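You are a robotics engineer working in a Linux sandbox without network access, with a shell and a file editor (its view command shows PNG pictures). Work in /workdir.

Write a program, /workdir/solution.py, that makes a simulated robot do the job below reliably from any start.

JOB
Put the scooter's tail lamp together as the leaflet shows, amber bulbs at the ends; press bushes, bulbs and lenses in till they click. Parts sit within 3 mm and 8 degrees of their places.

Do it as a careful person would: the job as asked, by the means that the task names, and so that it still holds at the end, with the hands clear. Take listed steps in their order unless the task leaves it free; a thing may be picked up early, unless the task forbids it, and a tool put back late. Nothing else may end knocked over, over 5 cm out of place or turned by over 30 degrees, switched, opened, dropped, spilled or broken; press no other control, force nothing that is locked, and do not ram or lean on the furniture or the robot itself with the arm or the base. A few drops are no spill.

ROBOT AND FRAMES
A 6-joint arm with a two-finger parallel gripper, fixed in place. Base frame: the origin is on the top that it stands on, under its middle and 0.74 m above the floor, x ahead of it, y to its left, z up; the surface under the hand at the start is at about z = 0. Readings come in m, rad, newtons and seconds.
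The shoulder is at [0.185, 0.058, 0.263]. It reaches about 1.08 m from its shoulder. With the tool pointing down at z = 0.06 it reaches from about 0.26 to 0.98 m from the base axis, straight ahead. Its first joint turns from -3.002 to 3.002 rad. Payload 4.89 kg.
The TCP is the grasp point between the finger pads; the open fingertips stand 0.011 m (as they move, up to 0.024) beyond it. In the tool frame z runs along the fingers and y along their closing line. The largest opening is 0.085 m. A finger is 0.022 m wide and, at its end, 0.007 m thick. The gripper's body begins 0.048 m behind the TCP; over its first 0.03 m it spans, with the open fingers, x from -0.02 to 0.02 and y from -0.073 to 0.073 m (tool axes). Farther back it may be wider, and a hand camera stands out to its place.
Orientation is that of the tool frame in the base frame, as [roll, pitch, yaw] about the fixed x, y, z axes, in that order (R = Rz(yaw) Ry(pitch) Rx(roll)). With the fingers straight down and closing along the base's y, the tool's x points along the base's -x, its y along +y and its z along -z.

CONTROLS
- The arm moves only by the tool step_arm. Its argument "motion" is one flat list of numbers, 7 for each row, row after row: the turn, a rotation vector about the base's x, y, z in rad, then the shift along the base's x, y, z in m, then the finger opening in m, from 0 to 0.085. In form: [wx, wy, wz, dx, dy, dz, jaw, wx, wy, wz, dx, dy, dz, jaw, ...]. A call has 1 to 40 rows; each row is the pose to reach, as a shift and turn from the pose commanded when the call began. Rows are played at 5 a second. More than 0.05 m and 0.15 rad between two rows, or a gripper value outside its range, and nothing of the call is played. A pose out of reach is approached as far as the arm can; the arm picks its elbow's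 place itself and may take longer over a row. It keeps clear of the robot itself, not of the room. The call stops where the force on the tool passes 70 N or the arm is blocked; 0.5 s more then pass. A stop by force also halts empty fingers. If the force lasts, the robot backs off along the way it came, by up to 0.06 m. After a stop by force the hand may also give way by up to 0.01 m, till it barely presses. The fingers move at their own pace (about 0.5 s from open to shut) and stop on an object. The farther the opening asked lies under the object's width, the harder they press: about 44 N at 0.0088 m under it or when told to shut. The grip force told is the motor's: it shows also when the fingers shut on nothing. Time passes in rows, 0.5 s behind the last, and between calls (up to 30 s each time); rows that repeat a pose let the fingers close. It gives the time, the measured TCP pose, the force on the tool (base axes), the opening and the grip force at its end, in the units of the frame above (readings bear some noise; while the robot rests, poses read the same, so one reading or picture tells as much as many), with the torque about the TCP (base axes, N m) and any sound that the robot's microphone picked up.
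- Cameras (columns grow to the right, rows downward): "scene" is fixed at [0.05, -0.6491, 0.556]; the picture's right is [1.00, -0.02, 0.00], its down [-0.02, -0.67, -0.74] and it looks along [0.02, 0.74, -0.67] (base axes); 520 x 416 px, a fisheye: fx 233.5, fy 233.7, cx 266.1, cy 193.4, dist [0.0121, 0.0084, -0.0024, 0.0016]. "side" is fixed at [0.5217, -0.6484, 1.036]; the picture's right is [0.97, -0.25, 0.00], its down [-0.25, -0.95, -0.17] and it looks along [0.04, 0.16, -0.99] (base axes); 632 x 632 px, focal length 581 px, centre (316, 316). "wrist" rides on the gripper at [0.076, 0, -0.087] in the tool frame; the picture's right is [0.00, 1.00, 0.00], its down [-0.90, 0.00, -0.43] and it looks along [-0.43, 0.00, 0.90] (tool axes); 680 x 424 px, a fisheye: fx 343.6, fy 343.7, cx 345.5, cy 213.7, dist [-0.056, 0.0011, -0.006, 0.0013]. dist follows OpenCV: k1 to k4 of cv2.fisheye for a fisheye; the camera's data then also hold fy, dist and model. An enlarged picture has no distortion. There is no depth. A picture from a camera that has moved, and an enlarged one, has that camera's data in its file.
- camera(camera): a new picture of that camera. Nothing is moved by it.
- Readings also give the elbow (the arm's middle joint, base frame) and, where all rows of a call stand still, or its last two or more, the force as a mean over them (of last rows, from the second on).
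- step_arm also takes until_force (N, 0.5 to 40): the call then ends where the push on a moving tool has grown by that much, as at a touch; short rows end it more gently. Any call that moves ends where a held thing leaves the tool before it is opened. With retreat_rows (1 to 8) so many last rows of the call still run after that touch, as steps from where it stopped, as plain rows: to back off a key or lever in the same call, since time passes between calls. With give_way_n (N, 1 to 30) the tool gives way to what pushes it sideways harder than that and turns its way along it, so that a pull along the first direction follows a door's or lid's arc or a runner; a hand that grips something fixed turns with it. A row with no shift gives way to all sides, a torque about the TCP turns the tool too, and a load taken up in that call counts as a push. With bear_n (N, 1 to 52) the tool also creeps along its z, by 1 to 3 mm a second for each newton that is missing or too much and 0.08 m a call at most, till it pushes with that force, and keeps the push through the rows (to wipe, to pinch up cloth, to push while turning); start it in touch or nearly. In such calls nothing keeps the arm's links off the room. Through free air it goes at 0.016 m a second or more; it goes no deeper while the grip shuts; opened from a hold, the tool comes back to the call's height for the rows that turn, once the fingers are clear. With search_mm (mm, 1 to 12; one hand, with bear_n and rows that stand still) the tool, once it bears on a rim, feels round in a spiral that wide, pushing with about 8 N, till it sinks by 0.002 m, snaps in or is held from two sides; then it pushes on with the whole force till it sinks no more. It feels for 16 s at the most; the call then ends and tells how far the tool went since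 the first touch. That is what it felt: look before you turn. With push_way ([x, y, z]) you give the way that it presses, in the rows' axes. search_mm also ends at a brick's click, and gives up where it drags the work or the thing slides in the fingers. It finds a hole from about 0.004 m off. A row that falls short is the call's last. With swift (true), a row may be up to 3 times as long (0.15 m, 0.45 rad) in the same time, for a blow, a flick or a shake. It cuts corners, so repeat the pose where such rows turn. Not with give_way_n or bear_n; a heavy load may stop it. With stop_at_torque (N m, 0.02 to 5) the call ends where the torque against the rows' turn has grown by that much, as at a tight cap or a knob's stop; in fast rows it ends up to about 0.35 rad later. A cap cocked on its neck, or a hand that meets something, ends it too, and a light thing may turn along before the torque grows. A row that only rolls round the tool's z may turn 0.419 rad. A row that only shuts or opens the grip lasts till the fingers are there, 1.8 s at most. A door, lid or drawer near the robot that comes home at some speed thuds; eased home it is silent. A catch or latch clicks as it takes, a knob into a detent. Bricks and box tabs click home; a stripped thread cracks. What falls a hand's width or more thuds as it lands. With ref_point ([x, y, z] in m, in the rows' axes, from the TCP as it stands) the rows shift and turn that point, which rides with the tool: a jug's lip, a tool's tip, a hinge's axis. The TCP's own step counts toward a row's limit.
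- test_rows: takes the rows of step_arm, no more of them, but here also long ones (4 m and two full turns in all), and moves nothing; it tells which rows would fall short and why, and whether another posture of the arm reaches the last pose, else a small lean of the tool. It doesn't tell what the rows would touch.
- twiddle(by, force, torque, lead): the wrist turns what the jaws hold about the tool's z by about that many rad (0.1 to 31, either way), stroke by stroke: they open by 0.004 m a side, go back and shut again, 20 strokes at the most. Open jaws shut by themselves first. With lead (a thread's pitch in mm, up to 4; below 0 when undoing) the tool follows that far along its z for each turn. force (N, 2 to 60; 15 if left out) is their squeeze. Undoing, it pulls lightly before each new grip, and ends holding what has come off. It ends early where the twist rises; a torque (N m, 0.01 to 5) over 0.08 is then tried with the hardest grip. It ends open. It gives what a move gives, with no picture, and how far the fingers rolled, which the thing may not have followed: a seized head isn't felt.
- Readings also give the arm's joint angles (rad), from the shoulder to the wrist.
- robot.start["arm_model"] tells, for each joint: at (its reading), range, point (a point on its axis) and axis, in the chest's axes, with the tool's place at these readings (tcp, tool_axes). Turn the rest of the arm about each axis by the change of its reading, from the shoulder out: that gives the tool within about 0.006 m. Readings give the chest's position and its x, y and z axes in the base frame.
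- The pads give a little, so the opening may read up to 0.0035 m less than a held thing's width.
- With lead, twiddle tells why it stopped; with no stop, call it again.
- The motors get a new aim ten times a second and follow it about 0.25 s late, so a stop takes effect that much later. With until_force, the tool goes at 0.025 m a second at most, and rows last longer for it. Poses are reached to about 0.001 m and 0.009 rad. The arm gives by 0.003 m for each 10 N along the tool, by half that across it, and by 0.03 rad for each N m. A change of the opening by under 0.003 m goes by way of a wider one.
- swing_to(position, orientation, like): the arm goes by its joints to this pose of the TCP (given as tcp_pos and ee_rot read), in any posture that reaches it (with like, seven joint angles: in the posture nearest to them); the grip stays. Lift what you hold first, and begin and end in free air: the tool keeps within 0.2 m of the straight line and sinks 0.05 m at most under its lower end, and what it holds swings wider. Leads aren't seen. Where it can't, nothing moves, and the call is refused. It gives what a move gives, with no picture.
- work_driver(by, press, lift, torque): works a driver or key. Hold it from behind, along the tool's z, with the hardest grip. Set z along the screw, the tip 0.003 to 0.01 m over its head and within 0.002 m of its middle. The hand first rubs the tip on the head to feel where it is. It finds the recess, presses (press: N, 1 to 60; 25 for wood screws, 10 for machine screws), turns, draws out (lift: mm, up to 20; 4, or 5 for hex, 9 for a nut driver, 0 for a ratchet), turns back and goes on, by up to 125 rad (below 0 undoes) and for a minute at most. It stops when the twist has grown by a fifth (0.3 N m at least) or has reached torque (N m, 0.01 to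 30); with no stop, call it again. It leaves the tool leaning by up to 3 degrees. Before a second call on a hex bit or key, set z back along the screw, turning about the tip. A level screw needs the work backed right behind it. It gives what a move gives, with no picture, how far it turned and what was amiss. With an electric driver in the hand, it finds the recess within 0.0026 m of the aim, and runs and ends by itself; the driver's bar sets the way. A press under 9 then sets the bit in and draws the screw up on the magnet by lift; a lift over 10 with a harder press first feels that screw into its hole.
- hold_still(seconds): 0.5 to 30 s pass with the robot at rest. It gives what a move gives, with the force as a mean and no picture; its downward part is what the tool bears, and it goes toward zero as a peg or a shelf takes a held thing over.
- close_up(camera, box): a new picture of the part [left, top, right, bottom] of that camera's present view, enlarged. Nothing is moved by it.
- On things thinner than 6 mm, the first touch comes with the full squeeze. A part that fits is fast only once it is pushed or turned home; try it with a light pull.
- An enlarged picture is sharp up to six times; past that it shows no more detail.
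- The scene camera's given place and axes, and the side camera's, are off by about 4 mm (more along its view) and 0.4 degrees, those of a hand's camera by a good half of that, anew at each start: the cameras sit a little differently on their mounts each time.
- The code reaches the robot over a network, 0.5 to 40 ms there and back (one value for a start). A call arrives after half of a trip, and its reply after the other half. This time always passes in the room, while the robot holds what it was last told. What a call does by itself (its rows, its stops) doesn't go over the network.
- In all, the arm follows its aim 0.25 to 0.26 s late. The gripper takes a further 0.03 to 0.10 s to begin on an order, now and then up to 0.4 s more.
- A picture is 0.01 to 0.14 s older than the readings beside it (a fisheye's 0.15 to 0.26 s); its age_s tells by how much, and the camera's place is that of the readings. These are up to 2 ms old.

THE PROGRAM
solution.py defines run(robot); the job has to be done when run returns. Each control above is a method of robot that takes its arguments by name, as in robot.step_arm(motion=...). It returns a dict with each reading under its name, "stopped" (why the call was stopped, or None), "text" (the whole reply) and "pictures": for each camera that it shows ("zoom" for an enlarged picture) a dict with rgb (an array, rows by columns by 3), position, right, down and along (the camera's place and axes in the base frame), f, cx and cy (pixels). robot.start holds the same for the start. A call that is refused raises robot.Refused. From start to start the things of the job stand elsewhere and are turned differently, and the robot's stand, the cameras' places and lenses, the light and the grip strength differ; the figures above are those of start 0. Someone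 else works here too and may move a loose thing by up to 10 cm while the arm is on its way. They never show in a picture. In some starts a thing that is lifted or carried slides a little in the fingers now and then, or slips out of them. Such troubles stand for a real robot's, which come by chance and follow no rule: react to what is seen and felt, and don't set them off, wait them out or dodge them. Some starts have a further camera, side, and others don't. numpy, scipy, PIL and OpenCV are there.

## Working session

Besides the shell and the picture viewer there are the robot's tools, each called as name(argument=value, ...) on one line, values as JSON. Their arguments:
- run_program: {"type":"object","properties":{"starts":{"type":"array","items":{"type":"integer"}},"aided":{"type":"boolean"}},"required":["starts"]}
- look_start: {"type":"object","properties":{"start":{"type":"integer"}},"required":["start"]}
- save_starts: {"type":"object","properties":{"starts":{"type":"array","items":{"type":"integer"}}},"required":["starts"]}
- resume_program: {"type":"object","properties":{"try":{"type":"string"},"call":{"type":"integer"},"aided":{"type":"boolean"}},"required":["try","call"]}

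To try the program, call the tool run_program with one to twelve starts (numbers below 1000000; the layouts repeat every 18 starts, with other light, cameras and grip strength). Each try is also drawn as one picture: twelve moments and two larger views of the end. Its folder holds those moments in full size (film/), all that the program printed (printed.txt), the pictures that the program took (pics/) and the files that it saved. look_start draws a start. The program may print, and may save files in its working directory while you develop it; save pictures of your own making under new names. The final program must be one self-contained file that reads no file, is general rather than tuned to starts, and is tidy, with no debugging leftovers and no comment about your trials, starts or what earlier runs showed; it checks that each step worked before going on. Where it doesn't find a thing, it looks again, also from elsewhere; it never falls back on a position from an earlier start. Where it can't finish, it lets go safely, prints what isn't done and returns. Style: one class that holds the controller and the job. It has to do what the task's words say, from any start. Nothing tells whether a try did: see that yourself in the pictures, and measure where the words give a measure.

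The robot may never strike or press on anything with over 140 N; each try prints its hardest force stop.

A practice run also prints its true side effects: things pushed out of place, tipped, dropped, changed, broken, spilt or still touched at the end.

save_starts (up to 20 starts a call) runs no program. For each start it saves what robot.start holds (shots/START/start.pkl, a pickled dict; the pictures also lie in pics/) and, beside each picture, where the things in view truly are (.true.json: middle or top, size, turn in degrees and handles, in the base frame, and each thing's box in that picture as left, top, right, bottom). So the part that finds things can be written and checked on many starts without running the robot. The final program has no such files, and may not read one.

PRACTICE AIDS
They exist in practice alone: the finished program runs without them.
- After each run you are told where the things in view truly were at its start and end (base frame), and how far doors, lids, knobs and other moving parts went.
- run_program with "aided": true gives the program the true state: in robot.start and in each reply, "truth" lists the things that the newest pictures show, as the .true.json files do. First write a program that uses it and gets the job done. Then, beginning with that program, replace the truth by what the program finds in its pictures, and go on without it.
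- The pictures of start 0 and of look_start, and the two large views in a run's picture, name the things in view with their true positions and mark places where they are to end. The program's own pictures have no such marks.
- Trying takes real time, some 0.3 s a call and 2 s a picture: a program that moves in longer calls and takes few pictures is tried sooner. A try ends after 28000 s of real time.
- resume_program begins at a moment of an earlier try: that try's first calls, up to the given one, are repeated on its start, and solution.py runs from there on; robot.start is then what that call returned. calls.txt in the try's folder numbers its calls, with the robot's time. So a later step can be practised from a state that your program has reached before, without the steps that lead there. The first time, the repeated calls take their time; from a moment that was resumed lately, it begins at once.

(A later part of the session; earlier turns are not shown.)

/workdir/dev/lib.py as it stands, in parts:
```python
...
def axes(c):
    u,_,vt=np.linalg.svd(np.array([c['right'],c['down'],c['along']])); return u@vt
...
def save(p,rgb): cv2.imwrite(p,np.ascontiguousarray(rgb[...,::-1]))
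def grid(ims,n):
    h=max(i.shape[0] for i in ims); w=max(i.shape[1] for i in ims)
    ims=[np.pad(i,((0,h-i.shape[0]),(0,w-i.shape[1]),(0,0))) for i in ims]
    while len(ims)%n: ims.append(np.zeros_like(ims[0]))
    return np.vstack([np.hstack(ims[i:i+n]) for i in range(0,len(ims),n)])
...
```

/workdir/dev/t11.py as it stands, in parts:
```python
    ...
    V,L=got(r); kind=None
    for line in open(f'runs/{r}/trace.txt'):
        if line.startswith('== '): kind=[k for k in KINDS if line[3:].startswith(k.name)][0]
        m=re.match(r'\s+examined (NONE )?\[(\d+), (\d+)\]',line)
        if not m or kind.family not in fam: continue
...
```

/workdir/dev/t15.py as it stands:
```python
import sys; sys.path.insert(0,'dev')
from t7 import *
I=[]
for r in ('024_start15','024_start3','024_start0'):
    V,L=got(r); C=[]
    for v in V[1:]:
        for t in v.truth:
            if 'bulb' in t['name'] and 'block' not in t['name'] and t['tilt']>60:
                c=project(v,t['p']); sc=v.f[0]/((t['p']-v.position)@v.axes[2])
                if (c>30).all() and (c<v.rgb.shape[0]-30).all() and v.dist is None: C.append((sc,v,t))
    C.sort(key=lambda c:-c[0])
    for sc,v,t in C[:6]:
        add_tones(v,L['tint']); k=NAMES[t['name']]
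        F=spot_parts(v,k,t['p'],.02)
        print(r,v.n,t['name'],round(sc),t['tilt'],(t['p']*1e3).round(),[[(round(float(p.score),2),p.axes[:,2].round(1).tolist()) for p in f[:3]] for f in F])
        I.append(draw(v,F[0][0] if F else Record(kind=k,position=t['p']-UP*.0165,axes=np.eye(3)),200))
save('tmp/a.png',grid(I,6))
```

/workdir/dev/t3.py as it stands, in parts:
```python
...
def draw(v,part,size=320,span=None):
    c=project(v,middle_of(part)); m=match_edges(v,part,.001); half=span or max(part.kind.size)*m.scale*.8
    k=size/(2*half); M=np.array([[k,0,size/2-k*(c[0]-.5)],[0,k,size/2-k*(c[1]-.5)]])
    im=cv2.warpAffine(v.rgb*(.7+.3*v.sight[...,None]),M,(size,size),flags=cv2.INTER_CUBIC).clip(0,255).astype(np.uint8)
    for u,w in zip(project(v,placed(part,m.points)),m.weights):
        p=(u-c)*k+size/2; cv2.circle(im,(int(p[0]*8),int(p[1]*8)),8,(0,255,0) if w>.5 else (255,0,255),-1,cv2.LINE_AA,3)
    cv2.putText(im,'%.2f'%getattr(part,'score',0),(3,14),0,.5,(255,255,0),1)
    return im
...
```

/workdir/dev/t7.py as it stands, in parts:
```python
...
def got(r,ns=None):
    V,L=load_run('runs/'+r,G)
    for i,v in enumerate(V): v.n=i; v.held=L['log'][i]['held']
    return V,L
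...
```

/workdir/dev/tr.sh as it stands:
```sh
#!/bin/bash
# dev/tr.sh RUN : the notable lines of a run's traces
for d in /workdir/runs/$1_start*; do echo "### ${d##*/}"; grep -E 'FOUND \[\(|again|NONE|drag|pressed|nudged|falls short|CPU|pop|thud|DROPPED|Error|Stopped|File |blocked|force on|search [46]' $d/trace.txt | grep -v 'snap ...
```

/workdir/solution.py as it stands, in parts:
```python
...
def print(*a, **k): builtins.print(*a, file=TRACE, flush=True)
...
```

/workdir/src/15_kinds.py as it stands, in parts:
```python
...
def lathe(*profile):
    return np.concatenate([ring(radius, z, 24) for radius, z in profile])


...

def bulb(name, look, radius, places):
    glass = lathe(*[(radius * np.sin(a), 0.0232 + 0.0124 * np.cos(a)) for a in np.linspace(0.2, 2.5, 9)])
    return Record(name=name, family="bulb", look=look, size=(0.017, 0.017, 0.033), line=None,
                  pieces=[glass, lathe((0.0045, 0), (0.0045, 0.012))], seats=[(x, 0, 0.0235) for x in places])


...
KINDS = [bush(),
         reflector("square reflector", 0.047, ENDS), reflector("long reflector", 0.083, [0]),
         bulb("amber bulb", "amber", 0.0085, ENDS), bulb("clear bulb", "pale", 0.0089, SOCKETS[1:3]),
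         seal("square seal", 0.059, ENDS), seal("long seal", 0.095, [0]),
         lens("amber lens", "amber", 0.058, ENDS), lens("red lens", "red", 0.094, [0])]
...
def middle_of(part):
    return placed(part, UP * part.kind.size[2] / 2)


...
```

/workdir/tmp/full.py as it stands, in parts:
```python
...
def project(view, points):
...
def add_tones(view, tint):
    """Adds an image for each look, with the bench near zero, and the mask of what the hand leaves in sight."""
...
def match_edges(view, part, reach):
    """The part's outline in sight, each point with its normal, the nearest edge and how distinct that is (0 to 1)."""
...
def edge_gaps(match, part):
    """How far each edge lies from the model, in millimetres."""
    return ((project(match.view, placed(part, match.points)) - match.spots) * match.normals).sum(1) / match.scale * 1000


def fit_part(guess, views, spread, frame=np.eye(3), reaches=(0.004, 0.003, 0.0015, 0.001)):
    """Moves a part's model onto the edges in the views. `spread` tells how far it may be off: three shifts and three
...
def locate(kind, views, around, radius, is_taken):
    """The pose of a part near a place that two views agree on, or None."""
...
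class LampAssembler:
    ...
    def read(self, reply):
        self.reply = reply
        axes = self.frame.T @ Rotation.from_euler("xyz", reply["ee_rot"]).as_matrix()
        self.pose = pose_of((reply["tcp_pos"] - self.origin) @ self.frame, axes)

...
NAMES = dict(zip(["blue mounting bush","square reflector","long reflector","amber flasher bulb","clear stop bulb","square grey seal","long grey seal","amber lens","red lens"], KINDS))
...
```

```bash
cd /workdir; cat dev/t7.py dev/t16.py; cat dev/off.py | head -40; dev/tr.sh 024 150 30
```

```text
import sys; sys.path.insert(0,'dev')
from t3 import *
KN={k.name:k for k in KINDS}
def got(r,ns=None):
    V,L=load_run('runs/'+r,G)
    for i,v in enumerate(V): v.n=i; v.held=L['log'][i]['held']
    return V,L
def held_views(r,fam):
    V,L=got(r)
    return [add_tones(v,L['tint']) for v in V if v.held and KN[v.held[0]].family in fam]
def expected(v):
    k=KN[v.held[0]]; return Record(kind=k,position=v.tcp+v.tool@v.held[1],axes=v.tool@v.held[2])
def true_of(v,part):
    ts=[t for t in v.truth if NAMES.get(t['name']) is part.kind]
    return min(ts,key=lambda t:np.linalg.norm(t['p']-middle_of(part)))
if __name__=='__main__':
  I=[]
  for r in ('016_start12','016_start10','015_start19','016_start6','015_start18','016_start5'):
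    for v in held_views(r,('seal',)):
        e=expected(v); t=true_of(v,e); T=v.tool
        fits=[]
        for roll in (0,.08,-.08):
            g=moved(e,np.r_[T@[0,0,-abs(roll)*.03],T@[roll,0,0]])
            fits.append(fit_part(g,[v],(0.003,0.0005,0.003,0.08,0.1,0.01),T))
        f=max(fits,key=lambda f:f.score)
        print(r,v.n,'true',(t['p']-middle_of(e))@T*1e3,t['tilt'],t['foot_top_z'],'fit',(middle_of(f)-middle_of(e))@T*1e3,np.degrees(turn_between(e.axes,f.axes)@T),np.array([f.score for f in fits]))
        if t['tilt']>=4 or len(I)<1: I.append(draw(v,f,400))
  save('tmp/a.png',grid(I[:6],3))
import sys; sys.path.insert(0,'dev')
from t7 import *
I=[]
for r,ns in (('024_start15',(101,104)),('024_start3',(110,)),('024_start0',(86,87,111))):
    V,L=got(r)
    for n in ns:
        v=add_tones(V[n],L['tint']); t=[t for t in v.truth if 'bulb' in t['name'] and 'block' not in t['name'] and t['tilt']>60][0]
        k=NAMES[t['name']]; p=spot_parts(v,k,t['p'],.02)[0][0]
        a=unit(p.axes[:,2]*[1,1,0]); 
        c=placed(p,UP*.0232)
        if np.dot(c-t['p'],a)<0: a=-a
        a=unit((c-t['p'])*[1,1,0])*.0+a
        ax=a*np.sin(np.radians(t['tilt']))+UP*np.cos(np.radians(t['tilt'])); side=unit(np.cross(ax,t['p']-v.position))
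        g=plane((-.005,-.012),(.038,.012),.0001,0)
        P=t['p']+ax*(g[...,:1]-.0165)+side*g[...,1:2]
        im=sample(v.rgb,project(v,P)).clip(0,255).astype(np.uint8).copy()
        for z in range(0,36,5): cv2.line(im,(50+z*10,0),(50+z*10,240),(0,255,0),1)
        for y in (-9,-4.5,0,4.5,9): cv2.line(im,(0,int(120+y*10)),(430,int(120+y*10)),(0,120,255),1)
        I.append(im); print(t)
save('tmp/a.png',grid(I,3))
# offline: a restored job with a fake robot
import sys,pickle; sys.path.insert(0,'dev')
src=''.join(open(f).read() for f in sorted(__import__('glob').glob('src/*.py')))+open('dev/debug.py').read()
exec(compile(src,'src','exec'))
class Fake:
    Refused=KeyError
    def __init__(s,start): s.start=pickle.load(open('shots/%d/start.pkl'%start,'rb'))
    def test_rows(s,**k): return {'text':''}
def offline(run,call):
    job=restored(Fake(int(run.split('start')[1])%18),run,call); job.failed_grasps=[]
    job.pose=np.array([0,-.1,.2,job.pose[3],0,0]); return job
def stood(kind,xy,axes,z=0):
    p=Record(kind=kind,position=np.zeros(3),axes=axes,score=1); p.position=np.r_[xy,0]-middle_of(p)*[1,1,0]+UP*(z-body_of(p)[:,2].min()); return p
### 024_start0
  DROPPED blue bush at [82. 41. 57.] 0.0116
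blue bush: it slipped out of the fingers; trying again
  DROPPED blue bush at [-43.  90.  57.] 0.0116
blue bush: it slipped out of the fingers; trying again
  search 4 from [-0.1  0.4 11.1] to [-0.6 -1.3  0.6] 1 [1.7, -1.3, 8.7] 0.0174 None
  search 4 from [-0.6 -1.3  0.6] to [0.3 1.5 0.8] 1 [0.7, 1.5, 7.6] 0.0174 None
  search 6 from [ 0.   0.2 11.2] to [5.6 5.3 0.5] 1 [0.4, 2.2, 7.8] 0.0174 None
  search 6 from [5.6 5.3 0.5] to [11.7  4.2  0.4] 1 [0.9, 2.5, 8.4] 0.0174 None
blue bush: it would not go in; trying again
blue bush: it slipped out of the fingers; trying again
  DROPPED square reflector at [ -24. -173.   50.] 0.0425
square reflector: it slipped out of the fingers; trying again
  DROPPED square reflector at [80.  1. 55.] 0.0422
square reflector: it slipped out of the fingers; trying again
   examined NONE [86, 87]
   examined NONE [107, 108]
   examined NONE [109, 110]
   examined NONE [111, 112]
   falls short [-0.34 -0.3   0.15  2.88 -0.24  0.  ] 0.13 0
   falls short [-0.36  0.05  0.15  4.19 -0.44  0.  ] 0.2 0.1
   falls short [-0.36  0.05  0.15  4.19 -0.44  0.  ] 0.34 0.1
   falls short [ 0.05 -0.32  0.15  0.52 -0.44  0.  ] 0.2 0.1
   falls short [ 0.05 -0.32  0.15  0.52 -0.44  0.  ] 0.34 0.1
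   falls short [ 0.05 -0.32  0.15  0.52 -0.44  0.  ] 0.34 0.25
   falls short [-0.54  0.09  0.15  3.14 -0.44  0.  ] 0.13 0
   falls short [-0.54  0.09  0.15  3.14 -0.44  0.  ] 0.34 0
Stopped: no square reflector was found. Not in place: square reflector, long reflector, amber bulb, amber bulb, clear bulb, clear bulb, square seal, s
CPU 138 s, 287 moves, 129 pictures
### 024_start15
FOUND [('clear bulb', np.float64(0.5))] 17
   falls short [-0.06  0.05  0.07  1.57  0.01  0.  ] 0.13 0
   falls short [-0.06  0.05  0.07  1.57  0.01  0.  ] 0.2 0.1
   falls short [-0.06  0.05  0.07  1.57  0.01  0.  ] 0.34 0
   falls short [-0.06  0.05  0.07  1.57  0.01  0.  ] 0.34 0.1
   falls short [-0.06  0.05  0.07  1.57  0.01  0.  ] 0.34 0.25
  DROPPED blue bush at [-62.  49.  36.] 0.0107
blue bush: it slipped out of the fingers; trying again
  DROPPED blue bush at [  21. -148.   67.] 0.0108
blue bush: it slipped out of the fingers; trying again
  DROPPED square reflector at [-114.  -62.   55.] 0.0424
square reflector: it slipped out of the fingers; trying again
   examined NONE [59, 60]
  DROPPED square reflector at [-128.  -75.   60.] 0.0424
      2 square reflector: it slipped out of the fingers; trying again
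  DROPPED long reflector at [-84. -15.  60.] 0.0427
long reflector: it slipped out of the fingers; trying again
  DROPPED amber bulb at [-75. -49.  66.] 0.0118
amber bulb: it slipped out of the fingers; trying again
   examined NONE [95, 96]
   examined NONE [101, 102]
   examined NONE [104, 105]
   examined NONE [107, 108]
   examined NONE [109, 110]
   examined NONE [111, 112]
   examined NONE [114, 115]
Stopped: no amber bulb was found. Not in place: amber bulb, clear bulb, clear bulb, square seal, square seal, long seal, amber lens, amber lens, red l
CPU 80 s, 297 moves, 117 pictures
### 024_start3
FOUND [('amber bulb', np.float64(0.58)), ('clear bulb', np.float64(0.51))] 18
  DROPPED blue bush at [-60.  46.  47.] 0.0112
blue bush: it slipped out of the fingers; trying again
  DROPPED blue bush at [-238.  115.   47.] 0.0116
blue bush: it slipped out of the fingers; trying again
  DROPPED square reflector at [-147.    3.   53.] 0.0419
square reflector: it slipped out of the fingers; trying again
  DROPPED square reflector at [-71.   4.  59.] 0.042
square reflector: it slipped out of the fingers; trying again
   examined NONE [76, 77]
  DROPPED long reflector at [-54. -20.  61.] 0.0419
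long reflector: it slipped out of the fingers; trying again
   examined NONE [88, 89]
   falls short [ 0.03 -0.32  0.19  5.24  0.01  0.  ] 0.13 0
   falls short [ 0.03 -0.32  0.19  5.24  0.01  0.  ] 0.2 0.1
   falls short [ 0.03 -0.32  0.19  5.24  0.01  0.  ] 0.34 0
   falls short [ 0.03 -0.32  0.19  5.24  0.01  0.  ] 0.34 0.1
   falls short [ 0.03 -0.32  0.19  5.24  0.01  0.  ] 0.34 0.25
   falls short [ 0.06 -0.31  0.19  4.71  0.01  0.  ] 0.13 0
   falls short [ 0.06 -0.31  0.19  4.71  0.01  0.  ] 0.2 0.1
   falls short [ 0.06 -0.31  0.19  4.71  0.01  0.  ] 0.34 0
   falls short [ 0.06 -0.31  0.19  4.71  0.01  0.  ] 0.34 0.1
   falls short [ 0.06 -0.31  0.19  4.71  0.01  0.  ] 0.34 0.25
   falls short [-0.   -0.31  0.18  5.5   0.16  0.  ] 0.13 0
   falls short [-0.   -0.31  0.18  5.5   0.16  0.  ] 0.2 0.1
   falls short [-0.   -0.31  0.18  5.5   0.16  0.  ] 0.34 0
   falls short [-0.   -0.31  0.18  5.5   0.16  0.  ] 0.34 0.1
   falls short [-0.   -0.31  0.18  5.5   0.16  0.  ] 0.34 0.25
   falls short [ 0.09 -0.32  0.19  4.19  0.01  0.  ] 0.13 0
   falls short [ 0.09 -0.32  0.19  4.19  0.01  0.  ] 0.2 0.1
### 024_start7
FOUND [('amber bulb', np.float64(0.63))] 16
  DROPPED blue bush at [249. 155.  33.] 0.0105
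blue bush: it slipped out of the fingers; trying again
   falls short [ 0.27  0.17  0.09  4.19 -0.45  0.  ] 0.34 0.25
  DROPPED blue bush at [257. 184.  91.] 0.0103
blue bush: it slipped out of the fingers; trying again
  DROPPED square reflector at [-76. -75.  52.] 0.0419
square reflector: it slipped out of the fingers; trying again
  DROPPED square reflector at [ 58. -29.  61.] 0.0422
square reflector: it slipped out of the fingers; trying again
   examined NONE [82, 83]
   examined NONE [103, 104]
   examined NONE [105, 106]
   examined NONE [107, 108]
   falls short [-0.27 -0.22  0.15  2.09 -0.45  0.  ] 0.2 0.1
   falls short [-0.27 -0.22  0.15  2.09 -0.45  0.  ] 0.34 0.1
   falls short [-0.26 -0.21  0.15  1.57 -0.45  0.  ] 0.13 0
   falls short [-0.26 -0.21  0.15  1.57 -0.45  0.  ] 0.2 0.1
   falls short [-0.26 -0.21  0.15  1.57 -0.45  0.  ] 0.34 0
   falls short [-0.26 -0.21  0.15  1.57 -0.45  0.  ] 0.34 0.1
   falls short [-0.26 -0.24  0.15  2.09 -0.25  0.  ] 0.2 0.1
   falls short [-0.26 -0.24  0.15  2.09 -0.25  0.  ] 0.34 0.1
Stopped: no square reflector was found. Not in place: square reflector, long reflector, amber bulb, amber bulb, clear bulb, clear bulb, square seal, s
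CPU 140 s, 258 moves, 125 pictures
```

```bash
cd /workdir; cat dev/t3.py | head -40; cp src/15_kinds.py tmp/15_old.py; time python3 dev/t11.py bulb 020_start6 020_start11 021_start10 021_start12 021_start17 021_start2 021_start4 021_start8 022_start1 022_start13 022_start14 022_start15 022_start9
```

```text
import sys,time; sys.path.insert(0,'dev')
from data import *
G=source('00_head.py','10_geometry.py','15_kinds.py','20_camera.py','30_lamp.py','40_parts.py'); globals().update(G)
np.set_printoptions(precision=2,suppress=True,linewidth=200)
NAMES=dict(zip(["blue mounting bush","square reflector","long reflector","amber flasher bulb","clear stop bulb","square grey seal","long grey seal","amber lens","red lens"],KINDS))
def draw(v,part,size=320,span=None):
    c=project(v,middle_of(part)); m=match_edges(v,part,.001); half=span or max(part.kind.size)*m.scale*.8
    k=size/(2*half); M=np.array([[k,0,size/2-k*(c[0]-.5)],[0,k,size/2-k*(c[1]-.5)]])
    im=cv2.warpAffine(v.rgb*(.7+.3*v.sight[...,None]),M,(size,size),flags=cv2.INTER_CUBIC).clip(0,255).astype(np.uint8)
    for u,w in zip(project(v,placed(part,m.points)),m.weights):
        p=(u-c)*k+size/2; cv2.circle(im,(int(p[0]*8),int(p[1]*8)),8,(0,255,0) if w>.5 else (255,0,255),-1,cv2.LINE_AA,3)
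    cv2.putText(im,'%.2f'%getattr(part,'score',0),(3,14),0,.5,(255,255,0),1)
    return im
def prepared(r):
    V,L=load_run(r,G); tint=bench_tint([v for v in V if v.tag=='scan'][-1],np.zeros(3))
    for v in V: add_tones(v,tint)
    return V,L
if __name__=='__main__':
  E={}; I={}
  for r in sorted(glob.glob('runs/01[3-5]_*')):
    V,L=prepared(r); ee=[]
    for v in V:
        if not v.tag.startswith('near'): continue
        k=NAMES[v.tag[5:]]; ts=[t for t in v.truth if t['name']==v.tag[5:] and t['tilt']<5]
        if not ts: continue
        t=min(ts,key=lambda t:np.linalg.norm(project(v,t['p'])-340))
        if np.linalg.norm(project(v,t['p'])-340)>150: continue
        z={'seal':.009}.get(k.family,0.007 if t['p'][2]>.02 else 0)-L['middle'][2]
        g=Record(kind=k,position=np.r_[t['p'][:2]+np.random.randn(2)*.0015,z],axes=about_z(t['a']+np.random.randn()*.04))
        p=fit_part(g,[v],[.01,.01,1e-5,1e-4,1e-4,.2 if not is_round(k) else 1e-4])
        q=fit_part(p,[v],[.01,.01,.01,1e-4,1e-4,.2 if not is_round(k) else 1e-4],reaches=(.001,.001))
        m=match_edges(v,p,.001); gp=edge_gaps(m,p)
        d=p.position-t['p']; h=unit(v.axes[2]*[1,1,0]) if v.axes[2,2]>-.97 else np.zeros(3)
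        E.setdefault(k.name,[]).append([d[0]*1e3,d[1]*1e3,d@h*1e3,0 if is_round(k) else np.degrees(wrap(np.arctan2(p.axes[1,0],p.axes[0,0])-t['a'])),p.score,np.median(gp),(q.position[2]-z)*1e3])
        I.setdefault(k.family,[]).append((v.axes[2,2],draw(v,p))); ee.append(d[:2]*1e3)
    print(r,np.mean(ee,0),np.std(ee,0))
  for k in E: print('%-18s'%k,np.mean(E[k],0),np.std(E[k],0),np.min(E[k],0)[4].round(2))
  A=[]
  for k in I: s=[i for _,i in sorted(I[k],key=lambda a:-a[0])]; A+=s[:3]+s[-1:]
  save('tmp/a.png',grid(A[:18],6))
59 pairs
real	0m38.925s
user	0m36.178s
sys	0m2.048s
```

```bash
cd /workdir; python3 dev/t15.py
```

```text
024_start15 102 amber flasher bulb 6946 91 [-103.  -75.    9.] [[(0.71, [1.0, 0.2, 0.2]), (0.6, [0.9, 0.3, 0.2]), (0.59, [-0.8, -0.5, 0.2])]]
024_start15 104 amber flasher bulb 6940 91 [-103.  -75.    9.] [[(0.69, [1.0, 0.2, 0.2]), (0.66, [-0.9, -0.4, 0.2]), (0.65, [0.9, 0.3, 0.2])]]
024_start15 101 amber flasher bulb 6932 91 [-103.  -75.    9.] [[(0.65, [1.0, 0.2, 0.2]), (0.61, [0.9, 0.4, 0.2]), (0.53, [0.0, -0.0, 1.0])]]
024_start15 105 amber flasher bulb 6889 91 [-103.  -75.    9.] [[(0.67, [1.0, 0.2, 0.2]), (0.65, [0.9, 0.3, 0.2]), (0.6, [-1.0, -0.3, 0.2])]]
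024_start15 115 amber flasher bulb 6676 91 [-103.  -75.    9.] [[(0.71, [1.0, 0.2, 0.2]), (0.68, [0.9, 0.3, 0.2]), (0.66, [-0.9, -0.3, 0.2])]]
024_start15 114 amber flasher bulb 6606 91 [-103.  -75.    9.] [[(0.65, [1.0, 0.2, 0.2]), (0.6, [0.9, 0.4, 0.2]), (0.54, [-0.0, 0.0, 1.0])]]
024_start3 110 amber flasher bulb 2415 79 [-133. -114.    7.] [[(0.8, [-0.1, 1.0, 0.2]), (0.65, [-0.0, -0.0, 1.0]), (0.69, [-0.1, -1.0, 0.2])]]
024_start3 111 amber flasher bulb 2139 79 [-133. -114.    7.] [[(0.79, [-0.1, -1.0, 0.2]), (0.7, [0.2, 1.0, 0.2]), (0.67, [0.4, 0.9, 0.2])]]
024_start3 109 amber flasher bulb 2116 79 [-133. -114.    7.] [[(0.77, [0.1, 1.0, 0.2]), (0.77, [-0.1, -1.0, 0.2]), (0.67, [-0.3, -1.0, 0.2])]]
024_start3 88 amber flasher bulb 2110 79 [-133. -114.    7.] [[(0.82, [-0.1, -1.0, 0.2]), (0.7, [-0.2, -1.0, 0.2]), (0.67, [0.0, 1.0, 0.2])]]
024_start3 115 amber flasher bulb 1462 79 [-133. -114.    7.] [[(0.75, [-0.1, -1.0, 0.2]), (0.7, [0.5, 0.8, 0.2]), (0.69, [0.2, 1.0, 0.2])]]
024_start3 119 amber flasher bulb 1462 79 [-133. -114.    7.] [[(0.87, [0.0, -1.0, 0.2]), (0.82, [-0.1, 1.0, 0.2]), (0.74, [0.3, -0.9, 0.2])]]
024_start0 86 clear stop bulb 2643 84 [  89. -102.    8.] [[(0.8, [-1.0, 0.1, 0.2]), (0.76, [1.0, 0.1, 0.2]), (0.74, [-1.0, 0.2, 0.2])]]
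024_start0 111 clear stop bulb 2642 84 [  89. -102.    8.] [[(0.76, [-1.0, 0.1, 0.2]), (0.72, [1.0, 0.1, 0.2]), (0.54, [0.0, 0.0, 1.0])]]
024_start0 87 clear stop bulb 2623 84 [  89. -102.    8.] [[(0.84, [-1.0, 0.1, 0.2]), (0.77, [1.0, 0.0, 0.2]), (0.63, [-0.0, -0.0, 1.0])]]
024_start0 110 clear stop bulb 2340 84 [  89. -102.    8.] []
024_start0 112 clear stop bulb 2253 84 [  89. -102.    8.] [[(0.78, [-1.0, 0.2, 0.2]), (0.77, [1.0, 0.1, 0.2]), (0.76, [-0.9, 0.4, 0.2])]]
024_start0 114 clear stop bulb 1454 84 [  89. -102.    8.] [[(0.85, [-1.0, -0.0, 0.2]), (0.75, [1.0, 0.0, 0.2]), (0.62, [0.0, -0.0, 1.0])]]
```

```bash
cd /workdir; python3 - <<'E'
import re
s=open('src/15_kinds.py').read()
s=s.replace('''def bulb(name, look, radius, places):
    glass = lathe(*[(radius * np.sin(a), 0.0232 + 0.0124 * np.cos(a)) for a in np.linspace(0.2, 2.5, 9)])
''','''def bulb(name, look, radius, places):
    profile = ((0.6, 0.0125), (0.89, 0.018), (1, 0.0215), (1, 0.0265), (0.8, 0.0305), (0.36, 0.033))
    glass = lathe(*[(radius * share, z) for share, z in profile])
''')
open('src/15_kinds.py','w').write(s)
E
cat > dev/t17.py <<'E'
import sys,re; sys.path.insert(0,'dev')
from t7 import *
# upright bulbs: bias and scores
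E={}; I=[]
for r in sys.argv[1:]:
    V,L=got(r); kind=None
    for line in open(f'runs/{r}/trace.txt'):
        if line.startswith('== '): kind=[k for k in KINDS if line[3:].startswith(k.name)][0]
        m=re.match(r'\s+examined (NONE )?\[(\d+), (\d+)\]',line)
        if not m or kind.family!='bulb': continue
        views=[add_tones(V[int(i)],L['tint']) for i in m.groups()[1:]]
        ts=[t for t in views[0].truth if NAMES.get(t['name']) is kind]
        if not ts: continue
        t=min(ts,key=lambda t:np.linalg.norm(project(views[0],t['p'])-views[0].rgb.shape[0]/2))
        if np.linalg.norm(project(views[0],t['p'])-views[0].rgb.shape[0]/2)>150: continue
        part=locate(kind,views,t['p']+[.003,-.002,0],.025,lambda p:False)
        if part is None: print(r,'NONE'); continue
        E.setdefault(kind.name,[]).append(np.r_[(middle_of(part)-t['p'])*1e3,part.scores,[np.median(edge_gaps(match_edges(v,part,.001),part)) for v in views]])
        if len(E[kind.name])%6==1: I.append(draw(views[1],part,250))
for k in E: print(k,len(E[k]),np.mean(E[k],0),np.std(E[k],0),np.min(E[k],0),np.max(E[k],0),sep='\n  ')
save('tmp/a.png',grid(I[:12],6))
E
R="020_start6 020_start11 021_start10 021_start12 021_start17 021_start2 021_start4 021_start8 022_start1 022_start13 022_start14 022_start15 022_start9"
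python3 dev/t17.py $R; cp tmp/a.png tmp/b.png; cp src/15_kinds.py tmp/15_new.py; cp tmp/15_old.py src/15_kinds.py; python3 dev/t17.py $R; cp tmp/15_new.py src/15_kinds.py; python3 dev/t15.py
```

```text
amber bulb
  30
  [-0.02 -0.05 -0.67  0.89  0.84  0.13 -0.01]
  [0.5  0.41 0.57 0.05 0.04 0.08 0.07]
  [-0.92 -0.93 -2.25  0.79  0.76 -0.11 -0.22]
  [0.96 1.12 0.26 0.96 0.91 0.26 0.15]
clear bulb
  29
  [ 0.07  0.01 -0.71  0.76  0.91  0.29  0.11]
  [0.44 0.46 0.38 0.02 0.01 0.02 0.03]
  [-0.8  -1.02 -1.51  0.74  0.88  0.26  0.07]
  [0.96 0.74 0.26 0.81 0.92 0.33 0.19]
amber bulb
  30
  [-0.04 -0.05 -0.5   0.93  0.86 -0.06 -0.07]
  [0.51 0.42 0.73 0.05 0.03 0.06 0.12]
  [-0.91 -0.91 -1.58  0.8   0.8  -0.23 -0.3 ]
  [1.01 1.09 0.96 0.99 0.93 0.02 0.15]
clear bulb
  29
  [ 0.04  0.05 -0.67  0.98  0.97  0.07 -0.01]
  [0.43 0.47 0.42 0.01 0.01 0.02 0.04]
  [-0.89 -1.07 -1.51  0.97  0.95  0.04 -0.13]
  [0.94 0.81 0.26 0.99 0.98 0.11 0.07]
024_start15 102 amber flasher bulb 6946 91 [-103.  -75.    9.] [[(0.83, [-0.9, -0.3, 0.2]), (0.82, [-0.9, -0.5, 0.2]), (0.62, [1.0, 0.1, 0.2])]]
024_start15 104 amber flasher bulb 6940 91 [-103.  -75.    9.] [[(0.8, [-1.0, -0.2, 0.2]), (0.78, [-0.9, -0.4, 0.2]), (0.63, [0.9, 0.5, 0.2])]]
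024_start15 101 amber flasher bulb 6932 91 [-103.  -75.    9.] [[(0.78, [-0.9, -0.4, 0.2]), (0.77, [-1.0, -0.2, 0.2]), (0.67, [0.9, 0.4, 0.2])]]
024_start15 105 amber flasher bulb 6889 91 [-103.  -75.    9.] [[(0.85, [-0.9, -0.5, 0.2]), (0.83, [-0.9, -0.4, 0.2]), (0.6, [0.9, 0.5, 0.2])]]
024_start15 115 amber flasher bulb 6676 91 [-103.  -75.    9.] [[(0.85, [-0.9, -0.4, 0.2]), (0.84, [-0.9, -0.3, 0.2]), (0.67, [1.0, 0.1, 0.2])]]
024_start15 114 amber flasher bulb 6606 91 [-103.  -75.    9.] [[(0.79, [-0.9, -0.4, 0.2]), (0.75, [-1.0, -0.2, 0.2]), (0.67, [0.9, 0.4, 0.2])]]
024_start3 110 amber flasher bulb 2415 79 [-133. -114.    7.] [[(0.9, [-0.0, -1.0, 0.2]), (0.78, [-0.0, 1.0, 0.2]), (0.58, [0.0, -0.0, 1.0])]]
024_start3 111 amber flasher bulb 2139 79 [-133. -114.    7.] [[(0.86, [-0.1, -1.0, 0.2]), (0.71, [0.2, 1.0, 0.2]), (0.69, [0.1, -1.0, 0.2])]]
024_start3 109 amber flasher bulb 2116 79 [-133. -114.    7.] [[(0.87, [-0.1, -1.0, 0.2]), (0.78, [0.1, 1.0, 0.2]), (0.63, [0.3, 0.9, 0.2])]]
024_start3 88 amber flasher bulb 2110 79 [-133. -114.    7.] [[(0.8, [-0.1, -1.0, 0.2]), (0.7, [0.1, 1.0, 0.2]), (0.59, [0.5, 0.8, 0.2])]]
024_start3 115 amber flasher bulb 1462 79 [-133. -114.    7.] [[(0.82, [-0.1, -1.0, 0.2]), (0.74, [0.3, 0.9, 0.2]), (0.74, [0.5, 0.8, 0.2])]]
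024_start3 119 amber flasher bulb 1462 79 [-133. -114.    7.] [[(0.98, [0.0, -1.0, 0.2]), (0.94, [0.2, -1.0, 0.2]), (0.86, [-0.0, 1.0, 0.2])]]
024_start0 86 clear stop bulb 2643 84 [  89. -102.    8.] [[(0.93, [1.0, 0.0, 0.2]), (0.8, [1.0, 0.2, 0.2]), (0.69, [-1.0, 0.1, 0.2])]]
024_start0 111 clear stop bulb 2642 84 [  89. -102.    8.] [[(0.94, [1.0, 0.0, 0.2]), (0.7, [-1.0, 0.0, 0.2]), (0.61, [-0.0, 0.0, 1.0])]]
024_start0 87 clear stop bulb 2623 84 [  89. -102.    8.] [[(0.92, [1.0, 0.1, 0.2]), (0.76, [0.7, -0.7, 0.2]), (0.68, [-1.0, 0.0, 0.2])]]
024_start0 110 clear stop bulb 2340 84 [  89. -102.    8.] []
024_start0 112 clear stop bulb 2253 84 [  89. -102.    8.] [[(0.93, [1.0, 0.1, 0.2]), (0.71, [-1.0, 0.1, 0.2]), (0.67, [-0.8, 0.5, 0.2])]]
024_start0 114 clear stop bulb 1454 84 [  89. -102.    8.] [[(0.93, [1.0, 0.0, 0.2]), (0.87, [-1.0, -0.0, 0.2]), (0.82, [0.9, -0.3, 0.2])]]
```

```bash
cd /workdir; python3 - <<'E'
s=open('src/15_kinds.py').read()
s=s.replace('''def bulb(name, look, radius, places):
    profile = ((0.6, 0.0125), (0.89, 0.018), (1, 0.0215), (1, 0.0265), (0.8, 0.0305), (0.36, 0.033))
    glass = lathe(*[(radius * share, z) for share, z in profile])
''','''def bulb(name, look, radius, places):
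    profile = ((0.6, 0.0125), (0.89, 0.018), (0.99, 0.0215), (1, 0.024), (0.96, 0.0275), (0.78, 0.031), (0.36, 0.0335))
    glass = lathe(*[(radius * share, z) for share, z in profile])
''').replace('"amber", 0.0085,','"amber", 0.0085,').replace('"pale", 0.0089,','"pale", 0.0087,')
open('src/15_kinds.py','w').write(s)
E
R="020_start6 020_start11 021_start10 021_start12 021_start17 021_start2 021_start4 021_start8 022_start1 022_start13 022_start14 022_start15 022_start9"
python3 dev/t17.py $R; cp tmp/a.png tmp/b.png;  python3 dev/t15.py; python3 -c "
import cv2,numpy as np
a=cv2.imread('tmp/a.png');b=cv2.imread('tmp/b.png');b=cv2.resize(b,None,fx=a.shape[1]/b.shape[1],fy=a.shape[1]/b.shape[1]);cv2.imwrite('tmp/a.png',np.vstack([a,b[:,:a.shape[1]]]))"
```

```text
amber bulb
  30
  [-0.06 -0.04 -0.61  0.94  0.87  0.02 -0.04]
  [0.51 0.42 0.62 0.05 0.03 0.06 0.08]
  [-0.95 -0.91 -1.96  0.82  0.8  -0.19 -0.2 ]
  [0.95 1.13 0.55 0.99 0.93 0.11 0.15]
clear bulb
  29
  [-0.02  0.06 -0.61  0.99  0.94 -0.04 -0.14]
  [0.43 0.47 0.53 0.   0.02 0.02 0.04]
  [-0.94 -1.04 -1.5   0.97  0.88 -0.08 -0.25]
  [ 0.89  0.83  0.77  1.    0.98  0.02 -0.07]
024_start15 102 amber flasher bulb 6946 91 [-103.  -75.    9.] [[(0.81, [-0.9, -0.3, 0.2]), (0.77, [-0.9, -0.5, 0.2]), (0.69, [1.0, 0.1, 0.2])]]
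024_start15 104 amber flasher bulb 6940 91 [-103.  -75.    9.] [[(0.82, [-0.9, -0.4, 0.2]), (0.75, [-1.0, -0.2, 0.2]), (0.69, [0.9, 0.4, 0.2])]]
024_start15 101 amber flasher bulb 6932 91 [-103.  -75.    9.] [[(0.76, [-0.9, -0.4, 0.2]), (0.73, [-1.0, -0.2, 0.2]), (0.66, [0.9, 0.4, 0.2])]]
024_start15 105 amber flasher bulb 6889 91 [-103.  -75.    9.] [[(0.81, [-0.9, -0.3, 0.2]), (0.79, [-0.9, -0.5, 0.2]), (0.64, [1.0, 0.2, 0.2])]]
024_start15 115 amber flasher bulb 6676 91 [-103.  -75.    9.] [[(0.82, [-0.9, -0.3, 0.2]), (0.79, [-0.9, -0.4, 0.2]), (0.73, [1.0, 0.2, 0.2])]]
024_start15 114 amber flasher bulb 6606 91 [-103.  -75.    9.] [[(0.82, [-0.9, -0.4, 0.2]), (0.73, [-1.0, -0.2, 0.2]), (0.67, [0.9, 0.4, 0.2])]]
024_start3 110 amber flasher bulb 2415 79 [-133. -114.    7.] [[(0.88, [-0.0, -1.0, 0.2]), (0.8, [-0.1, 1.0, 0.2]), (0.75, [-0.2, -1.0, 0.2])]]
024_start3 111 amber flasher bulb 2139 79 [-133. -114.    7.] [[(0.89, [-0.1, -1.0, 0.2]), (0.74, [0.2, 1.0, 0.2]), (0.67, [0.4, 0.9, 0.2])]]
024_start3 109 amber flasher bulb 2116 79 [-133. -114.    7.] [[(0.87, [-0.1, -1.0, 0.2]), (0.79, [0.1, 1.0, 0.2]), (0.56, [0.0, -0.0, 1.0])]]
024_start3 88 amber flasher bulb 2110 79 [-133. -114.    7.] [[(0.85, [-0.1, -1.0, 0.2]), (0.7, [0.1, 1.0, 0.2]), (0.56, [0.5, 0.8, 0.2])]]
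024_start3 115 amber flasher bulb 1462 79 [-133. -114.    7.] [[(0.83, [-0.1, -1.0, 0.2]), (0.74, [0.5, 0.9, 0.2]), (0.74, [0.3, 0.9, 0.2])]]
024_start3 119 amber flasher bulb 1462 79 [-133. -114.    7.] [[(0.98, [0.1, -1.0, 0.2]), (0.95, [0.1, -1.0, 0.2]), (0.86, [-0.1, 1.0, 0.2])]]
024_start0 86 clear stop bulb 2643 84 [  89. -102.    8.] [[(0.89, [1.0, 0.0, 0.2]), (0.7, [-1.0, 0.1, 0.2]), (0.69, [0.9, 0.3, 0.2])]]
024_start0 111 clear stop bulb 2642 84 [  89. -102.    8.] [[(0.92, [1.0, 0.0, 0.2]), (0.68, [-1.0, 0.1, 0.2]), (0.63, [0.8, 0.6, 0.2])]]
024_start0 87 clear stop bulb 2623 84 [  89. -102.    8.] [[(0.91, [1.0, 0.1, 0.2]), (0.7, [-0.0, 0.0, 1.0]), (0.74, [-1.0, 0.1, 0.2])]]
024_start0 110 clear stop bulb 2340 84 [  89. -102.    8.] []
024_start0 112 clear stop bulb 2253 84 [  89. -102.    8.] [[(0.91, [1.0, 0.1, 0.2]), (0.77, [0.9, 0.3, 0.2]), (0.72, [-1.0, 0.1, 0.2])]]
024_start0 114 clear stop bulb 1454 84 [  89. -102.    8.] [[(0.93, [1.0, 0.0, 0.2]), (0.86, [-1.0, -0.0, 0.2]), (0.79, [0.9, -0.3, 0.2])]]
```

View /workdir/tmp/a.png

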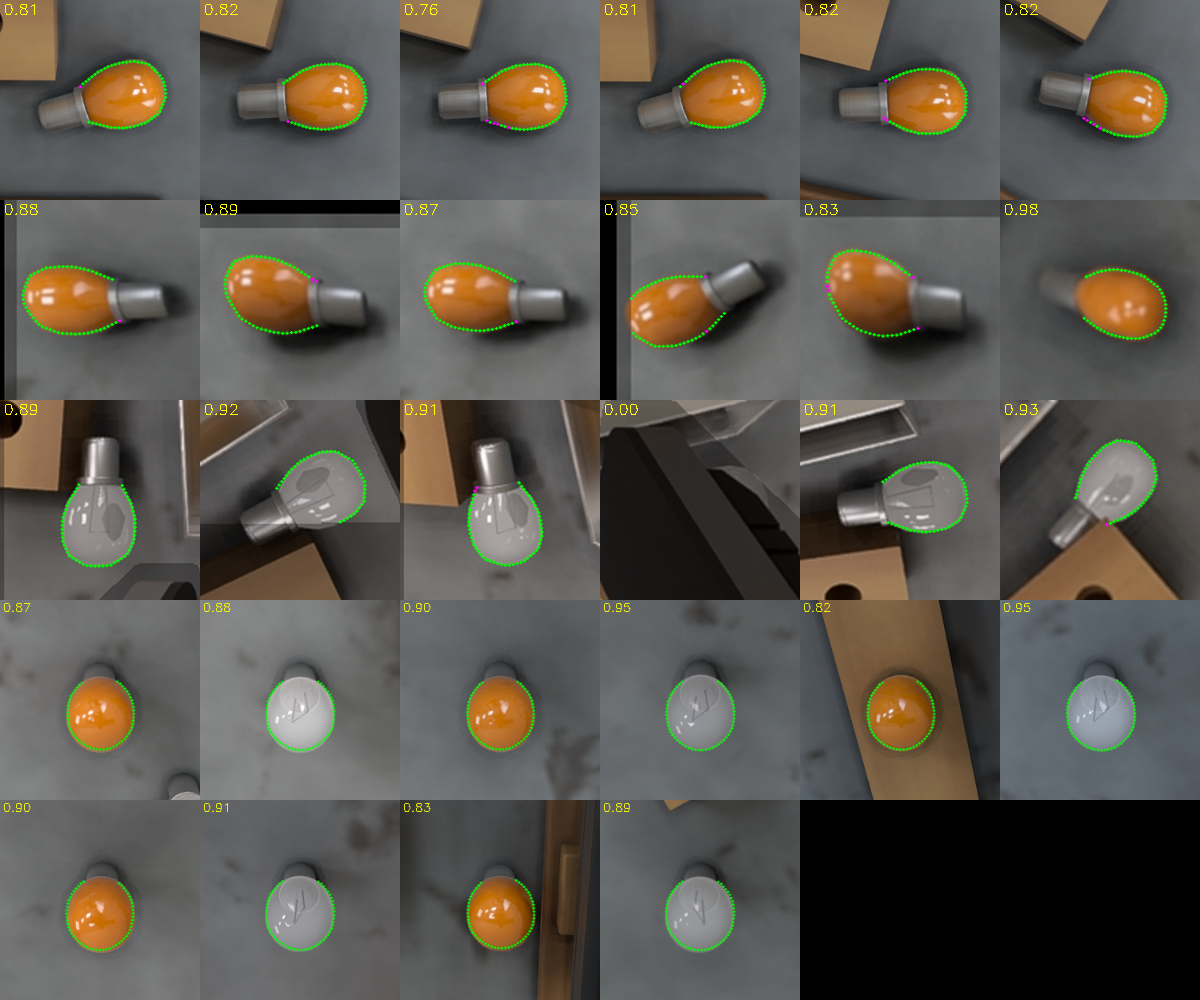

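```bash
cd /workdir; python3 - <<'E'
import re,glob,collections
S=collections.defaultdict(list)
for f in sorted(glob.glob('runs/02[0-4]_*/trace.txt')):
    kind=None
    for line in open(f):
        if line.startswith('== '): kind=' '.join(line.split()[1:3])
        m=re.match(r'\s+examined \[.*?\] \[.*?\] z \[.*?\] \[(.*?)\]\s+err \[(.*?)\] tilt (\S+)',line)
        if m:
            sc=min(map(float,m[1].split())); err=max(abs(float(x)) for x in m[2].split())
            S[kind].append((sc,err,float(m[3]),f.split('/')[1]))
for k in S:
    s=sorted(S[k]); print(k,len(s),s[:6])
E
```

```text
blue bush 96 [(0.28, 0.4, 0.0, '022_start13'), (0.43, 0.5, 0.0, '022_start15'), (0.45, 0.4, 0.0, '021_start8'), (0.54, 1.2, 61.0, '021_start10'), (0.54, 1.2, 180.0, '020_start17'), (0.56, 1.0, 180.0, '020_start17')]
square reflector 56 [(0.59, 0.8, 0.0, '020_start6'), (0.61, 0.5, 0.0, '022_start5'), (0.71, 58.8, 0.0, '024_start15'), (0.74, 85.5, 0.0, '024_start15'), (0.8, 0.8, 0.0, '020_start6'), (0.85, 0.3, 0.0, '022_start1')]
long reflector 22 [(0.74, 1.2, 0.0, '020_start6'), (0.88, 0.8, 0.0, '021_start4'), (0.9, 0.6, 0.0, '021_start8'), (0.9, 0.8, 0.0, '022_start15'), (0.91, 0.4, 0.0, '020_start12'), (0.92, 0.3, 0.0, '021_start2')]
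amber bulb 37 [(0.44, 1.5, 0.0, '020_start6'), (0.55, 1.2, 0.0, '022_start14'), (0.56, 1.2, 0.0, '022_start13'), (0.58, 0.8, 0.0, '021_start8'), (0.59, 1.5, 0.0, '020_start6'), (0.62, 1.1, 0.0, '021_start10')]
clear bulb 36 [(0.46, 1.2, 0.0, '022_start5'), (0.48, 1.0, 0.0, '022_start15'), (0.49, 1.5, 0.0, '020_start6'), (0.52, 1.2, 0.0, '022_start14'), (0.61, 0.8, 0.0, '022_start1'), (0.67, 1.2, 0.0, '022_start5')]
square seal 32 [(0.8, 0.7, 0.0, '022_start15'), (0.88, 0.7, 0.0, '022_start15'), (0.91, 1.2, 0.0, '020_start16'), (0.92, 0.5, 0.0, '022_start9'), (0.93, 0.4, 0.0, '021_start2'), (0.93, 0.5, 0.0, '021_start10')]
long seal 16 [(0.75, 0.9, 0.0, '022_start9'), (0.82, 1.1, 0.0, '022_start14'), (0.85, 1.5, 0.0, '022_start1'), (0.91, 0.5, 0.0, '020_start16'), (0.95, 0.5, 0.0, '021_start10'), (0.95, 0.7, 0.0, '021_start8')]
amber lens 45 [(0.7, 1.1, 0.0, '022_start14'), (0.74, 0.8, 0.0, '022_start9'), (0.74, 1.0, 0.0, '022_start5'), (0.75, 0.9, 0.0, '022_start14'), (0.75, 1.0, 0.0, '020_start6'), (0.76, 0.4, 0.0, '021_start4')]
red lens 36 [(0.43, 0.4, 0.0, '020_start12'), (0.52, 0.6, 0.0, '021_start4'), (0.65, 0.5, 0.0, '020_start12'), (0.65, 0.9, 0.0, '020_start12'), (0.66, 1.1, 0.0, '022_start15'), (0.71, 0.8, 0.0, '020_start12')]
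```

```bash
cd /workdir; cat > dev/t18.py <<'E'
import sys,re; sys.path.insert(0,'dev')
from t7 import *
from multiprocessing import Pool
def one(r):
    out=[]; V,L=got(r); kind=None
    for line in open(f'runs/{r}/trace.txt'):
        if line.startswith('== '): kind=[k for k in KINDS if line[3:].startswith(k.name)][0]
        m=re.match(r'\s+examined (NONE )?\[(\d+), (\d+)\]',line)
        if not m: continue
        views=[add_tones(V[int(i)],L['tint']) for i in m.groups()[1:]]
        ts=[t for t in views[0].truth if NAMES.get(t['name']) is kind]
        if not ts: continue
        t=min(ts,key=lambda t:np.linalg.norm(project(views[0],t['p'])-views[0].rgb.shape[0]/2))
        if np.linalg.norm(project(views[0],t['p'])-views[0].rgb.shape[0]/2)>150: continue
        part=locate(kind,views,t['p']+[.003,-.002,0],.025,lambda p:False)
        if part is None: out.append((kind.name,0,r,m.groups()[1],t['tilt'],None,None)); continue
        p=fit_part(part,views,(0.005,0.005,0.005,.02,.02,.2))
        out.append((kind.name,round(p.score,2),r,m.groups()[1],t['tilt'],round(np.degrees(np.arccos(part.axes[2,2].clip(-1,1)))),round(abs(middle_of(part)-t['p']).max()*1e3,1)))
    return out
if __name__=='__main__':
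    A=sum(Pool(6).map(one,sys.argv[1:]),[])
    for k in KINDS:
        a=sorted([x for x in A if x[0]==k.name],key=lambda x:x[1]); print(k.name,len(a))
        for i,x in enumerate(a):
            if i<3 or x[1]==0 or x[6]>2 or abs(x[4]-x[5])>6: print('    ',*x[1:])
E
nproc; time OMP_NUM_THREADS=1 python3 dev/t18.py $(cd runs; ls -d 02[0-4]_*)
```

```text
2
Still running in the background as job /tmp/bash_jobs.1000/2818473e9878 (pid 5416).
```

```bash
cd /workdir; cat /tmp/bash_jobs.1000/2818473e9878/stdout /tmp/bash_jobs.1000/2818473e9878/stderr; ps aux | grep t18 | head; free -m; git status 2>/dev/null | head -3; sed -n 18,24p src/15_kinds.py
```

```text
2
               total        used        free      shared  buff/cache   available
Mem:            3987        3344         687          13         158         642
Swap:              0           0           0


def bulb(name, look, radius, places):
    profile = ((0.6, 0.0125), (0.89, 0.018), (0.99, 0.0215), (1, 0.024), (0.96, 0.0275), (0.78, 0.031), (0.36, 0.0335))
    glass = lathe(*[(radius * share, z) for share, z in profile])
    return Record(name=name, family="bulb", look=look, size=(0.017, 0.017, 0.033), line=None,
                  pieces=[glass, lathe((0.0045, 0), (0.0045, 0.012))], seats=[(x, 0, 0.0235) for x in places])
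```

```bash
cd /workdir; pkill -P 5421; kill 5421; sleep 2; pkill -f 'dev/t18.py 020_start10'; sleep 1; ps aux | grep -c 'dev/t18.py 020'; free -m | head -2
sed -i 's/Pool(6).map(one,sys.argv\[1:\])/map(one,sys.argv[1:])/; /^from multiprocessing/d' dev/t18.py
time OMP_NUM_THREADS=1 timeout 560 python3 dev/t18.py $(cd runs; ls -d 02[0-4]_*)
```

```text
1
               total        used        free      shared  buff/cache   available
Mem:            3987         384        3649          13         152        3602[ WARN:0@115.682] global loadsave.cpp:275 findDecoder imread_('runs/023_start4/pics/000_wrist.png'): can't open/read file: check file path/integrity
Traceback (most recent call last):
  File "/workdir/dev/t18.py", line 20, in <module>
    A=sum(map(one,sys.argv[1:]),[])
  File "/workdir/dev/t18.py", line 4, in one
    out=[]; V,L=got(r); kind=None
                ~~~^^^
  File "/workdir/dev/t7.py", line 5, in got
    V,L=load_run('runs/'+r,G)
        ~~~~~~~~^^^^^^^^^^^^^
  File "/workdir/dev/data.py", line 15, in load_run
    v=G['Record'](rgb=cv2.imread(f)[...,::-1].astype(np.float32),position=(p['position']-middle)@R,axes=u@vt@R,f=np.array([p['f'],p.get('fy',p['f'])]),centre=np.array([p['cx'],p['cy']]),dist=p.get('dist'))
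                      ~~~~~~~~~~~~~^^^^^^^^^^
TypeError: 'NoneType' object is not subscriptable

real	1m56.016s
user	1m51.576s
sys	0m2.740s
```

```bash
cd /workdir; time OMP_NUM_THREADS=1 timeout 560 python3 dev/t18.py $(cd runs; ls -d 02[0124]_*)
```

```text
blue bush 101
     0.76 024_start0 45 163 13 6.6
     0.77 024_start15 36 90 90 1.4
     0.78 022_start15 27 0 0 0.5
square reflector 63
     0 024_start0 86 43 None None
     0 024_start0 111 43 None None
     0.93 021_start8 43 0 0 0.4
long reflector 22
     0 024_start3 109 57 None None
     0.93 024_start15 77 0 0 1.2
     0.93 024_start15 82 0 0 1.3
amber bulb 42
     0 024_start15 107 0 None None
     0.78 022_start5 105 0 0 0.8
     0.78 024_start15 104 91 80 2.1
     0.79 024_start15 101 91 80 2.1
     0.8 024_start15 114 91 80 2.1
clear bulb 36
     0.94 020_start11 78 0 0 0.4
     0.95 020_start11 82 0 0 0.4
     0.95 020_start16 67 0 0 0.5
square seal 32
     0.96 021_start17 103 0 0 0.6
     0.96 022_start15 69 0 0 0.6
     0.96 022_start15 75 0 0 0.8
long seal 16
     0.96 022_start1 89 0 0 0.8
     0.96 022_start14 84 0 0 1.1
     0.96 022_start9 94 0 0 0.5
amber lens 48
     0.75 022_start5 167 0 0 1.4
     0.8 021_start10 109 0 0 0.7
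     0.8 021_start12 89 0 0 0.7
red lens 39
     0.65 022_start15 101 0 0 0.9
     0.73 022_start15 104 0 0 1.0
     0.76 020_start12 103 0 0 0.9
real	2m11.275s
user	2m8.055s
sys	0m1.731s
```

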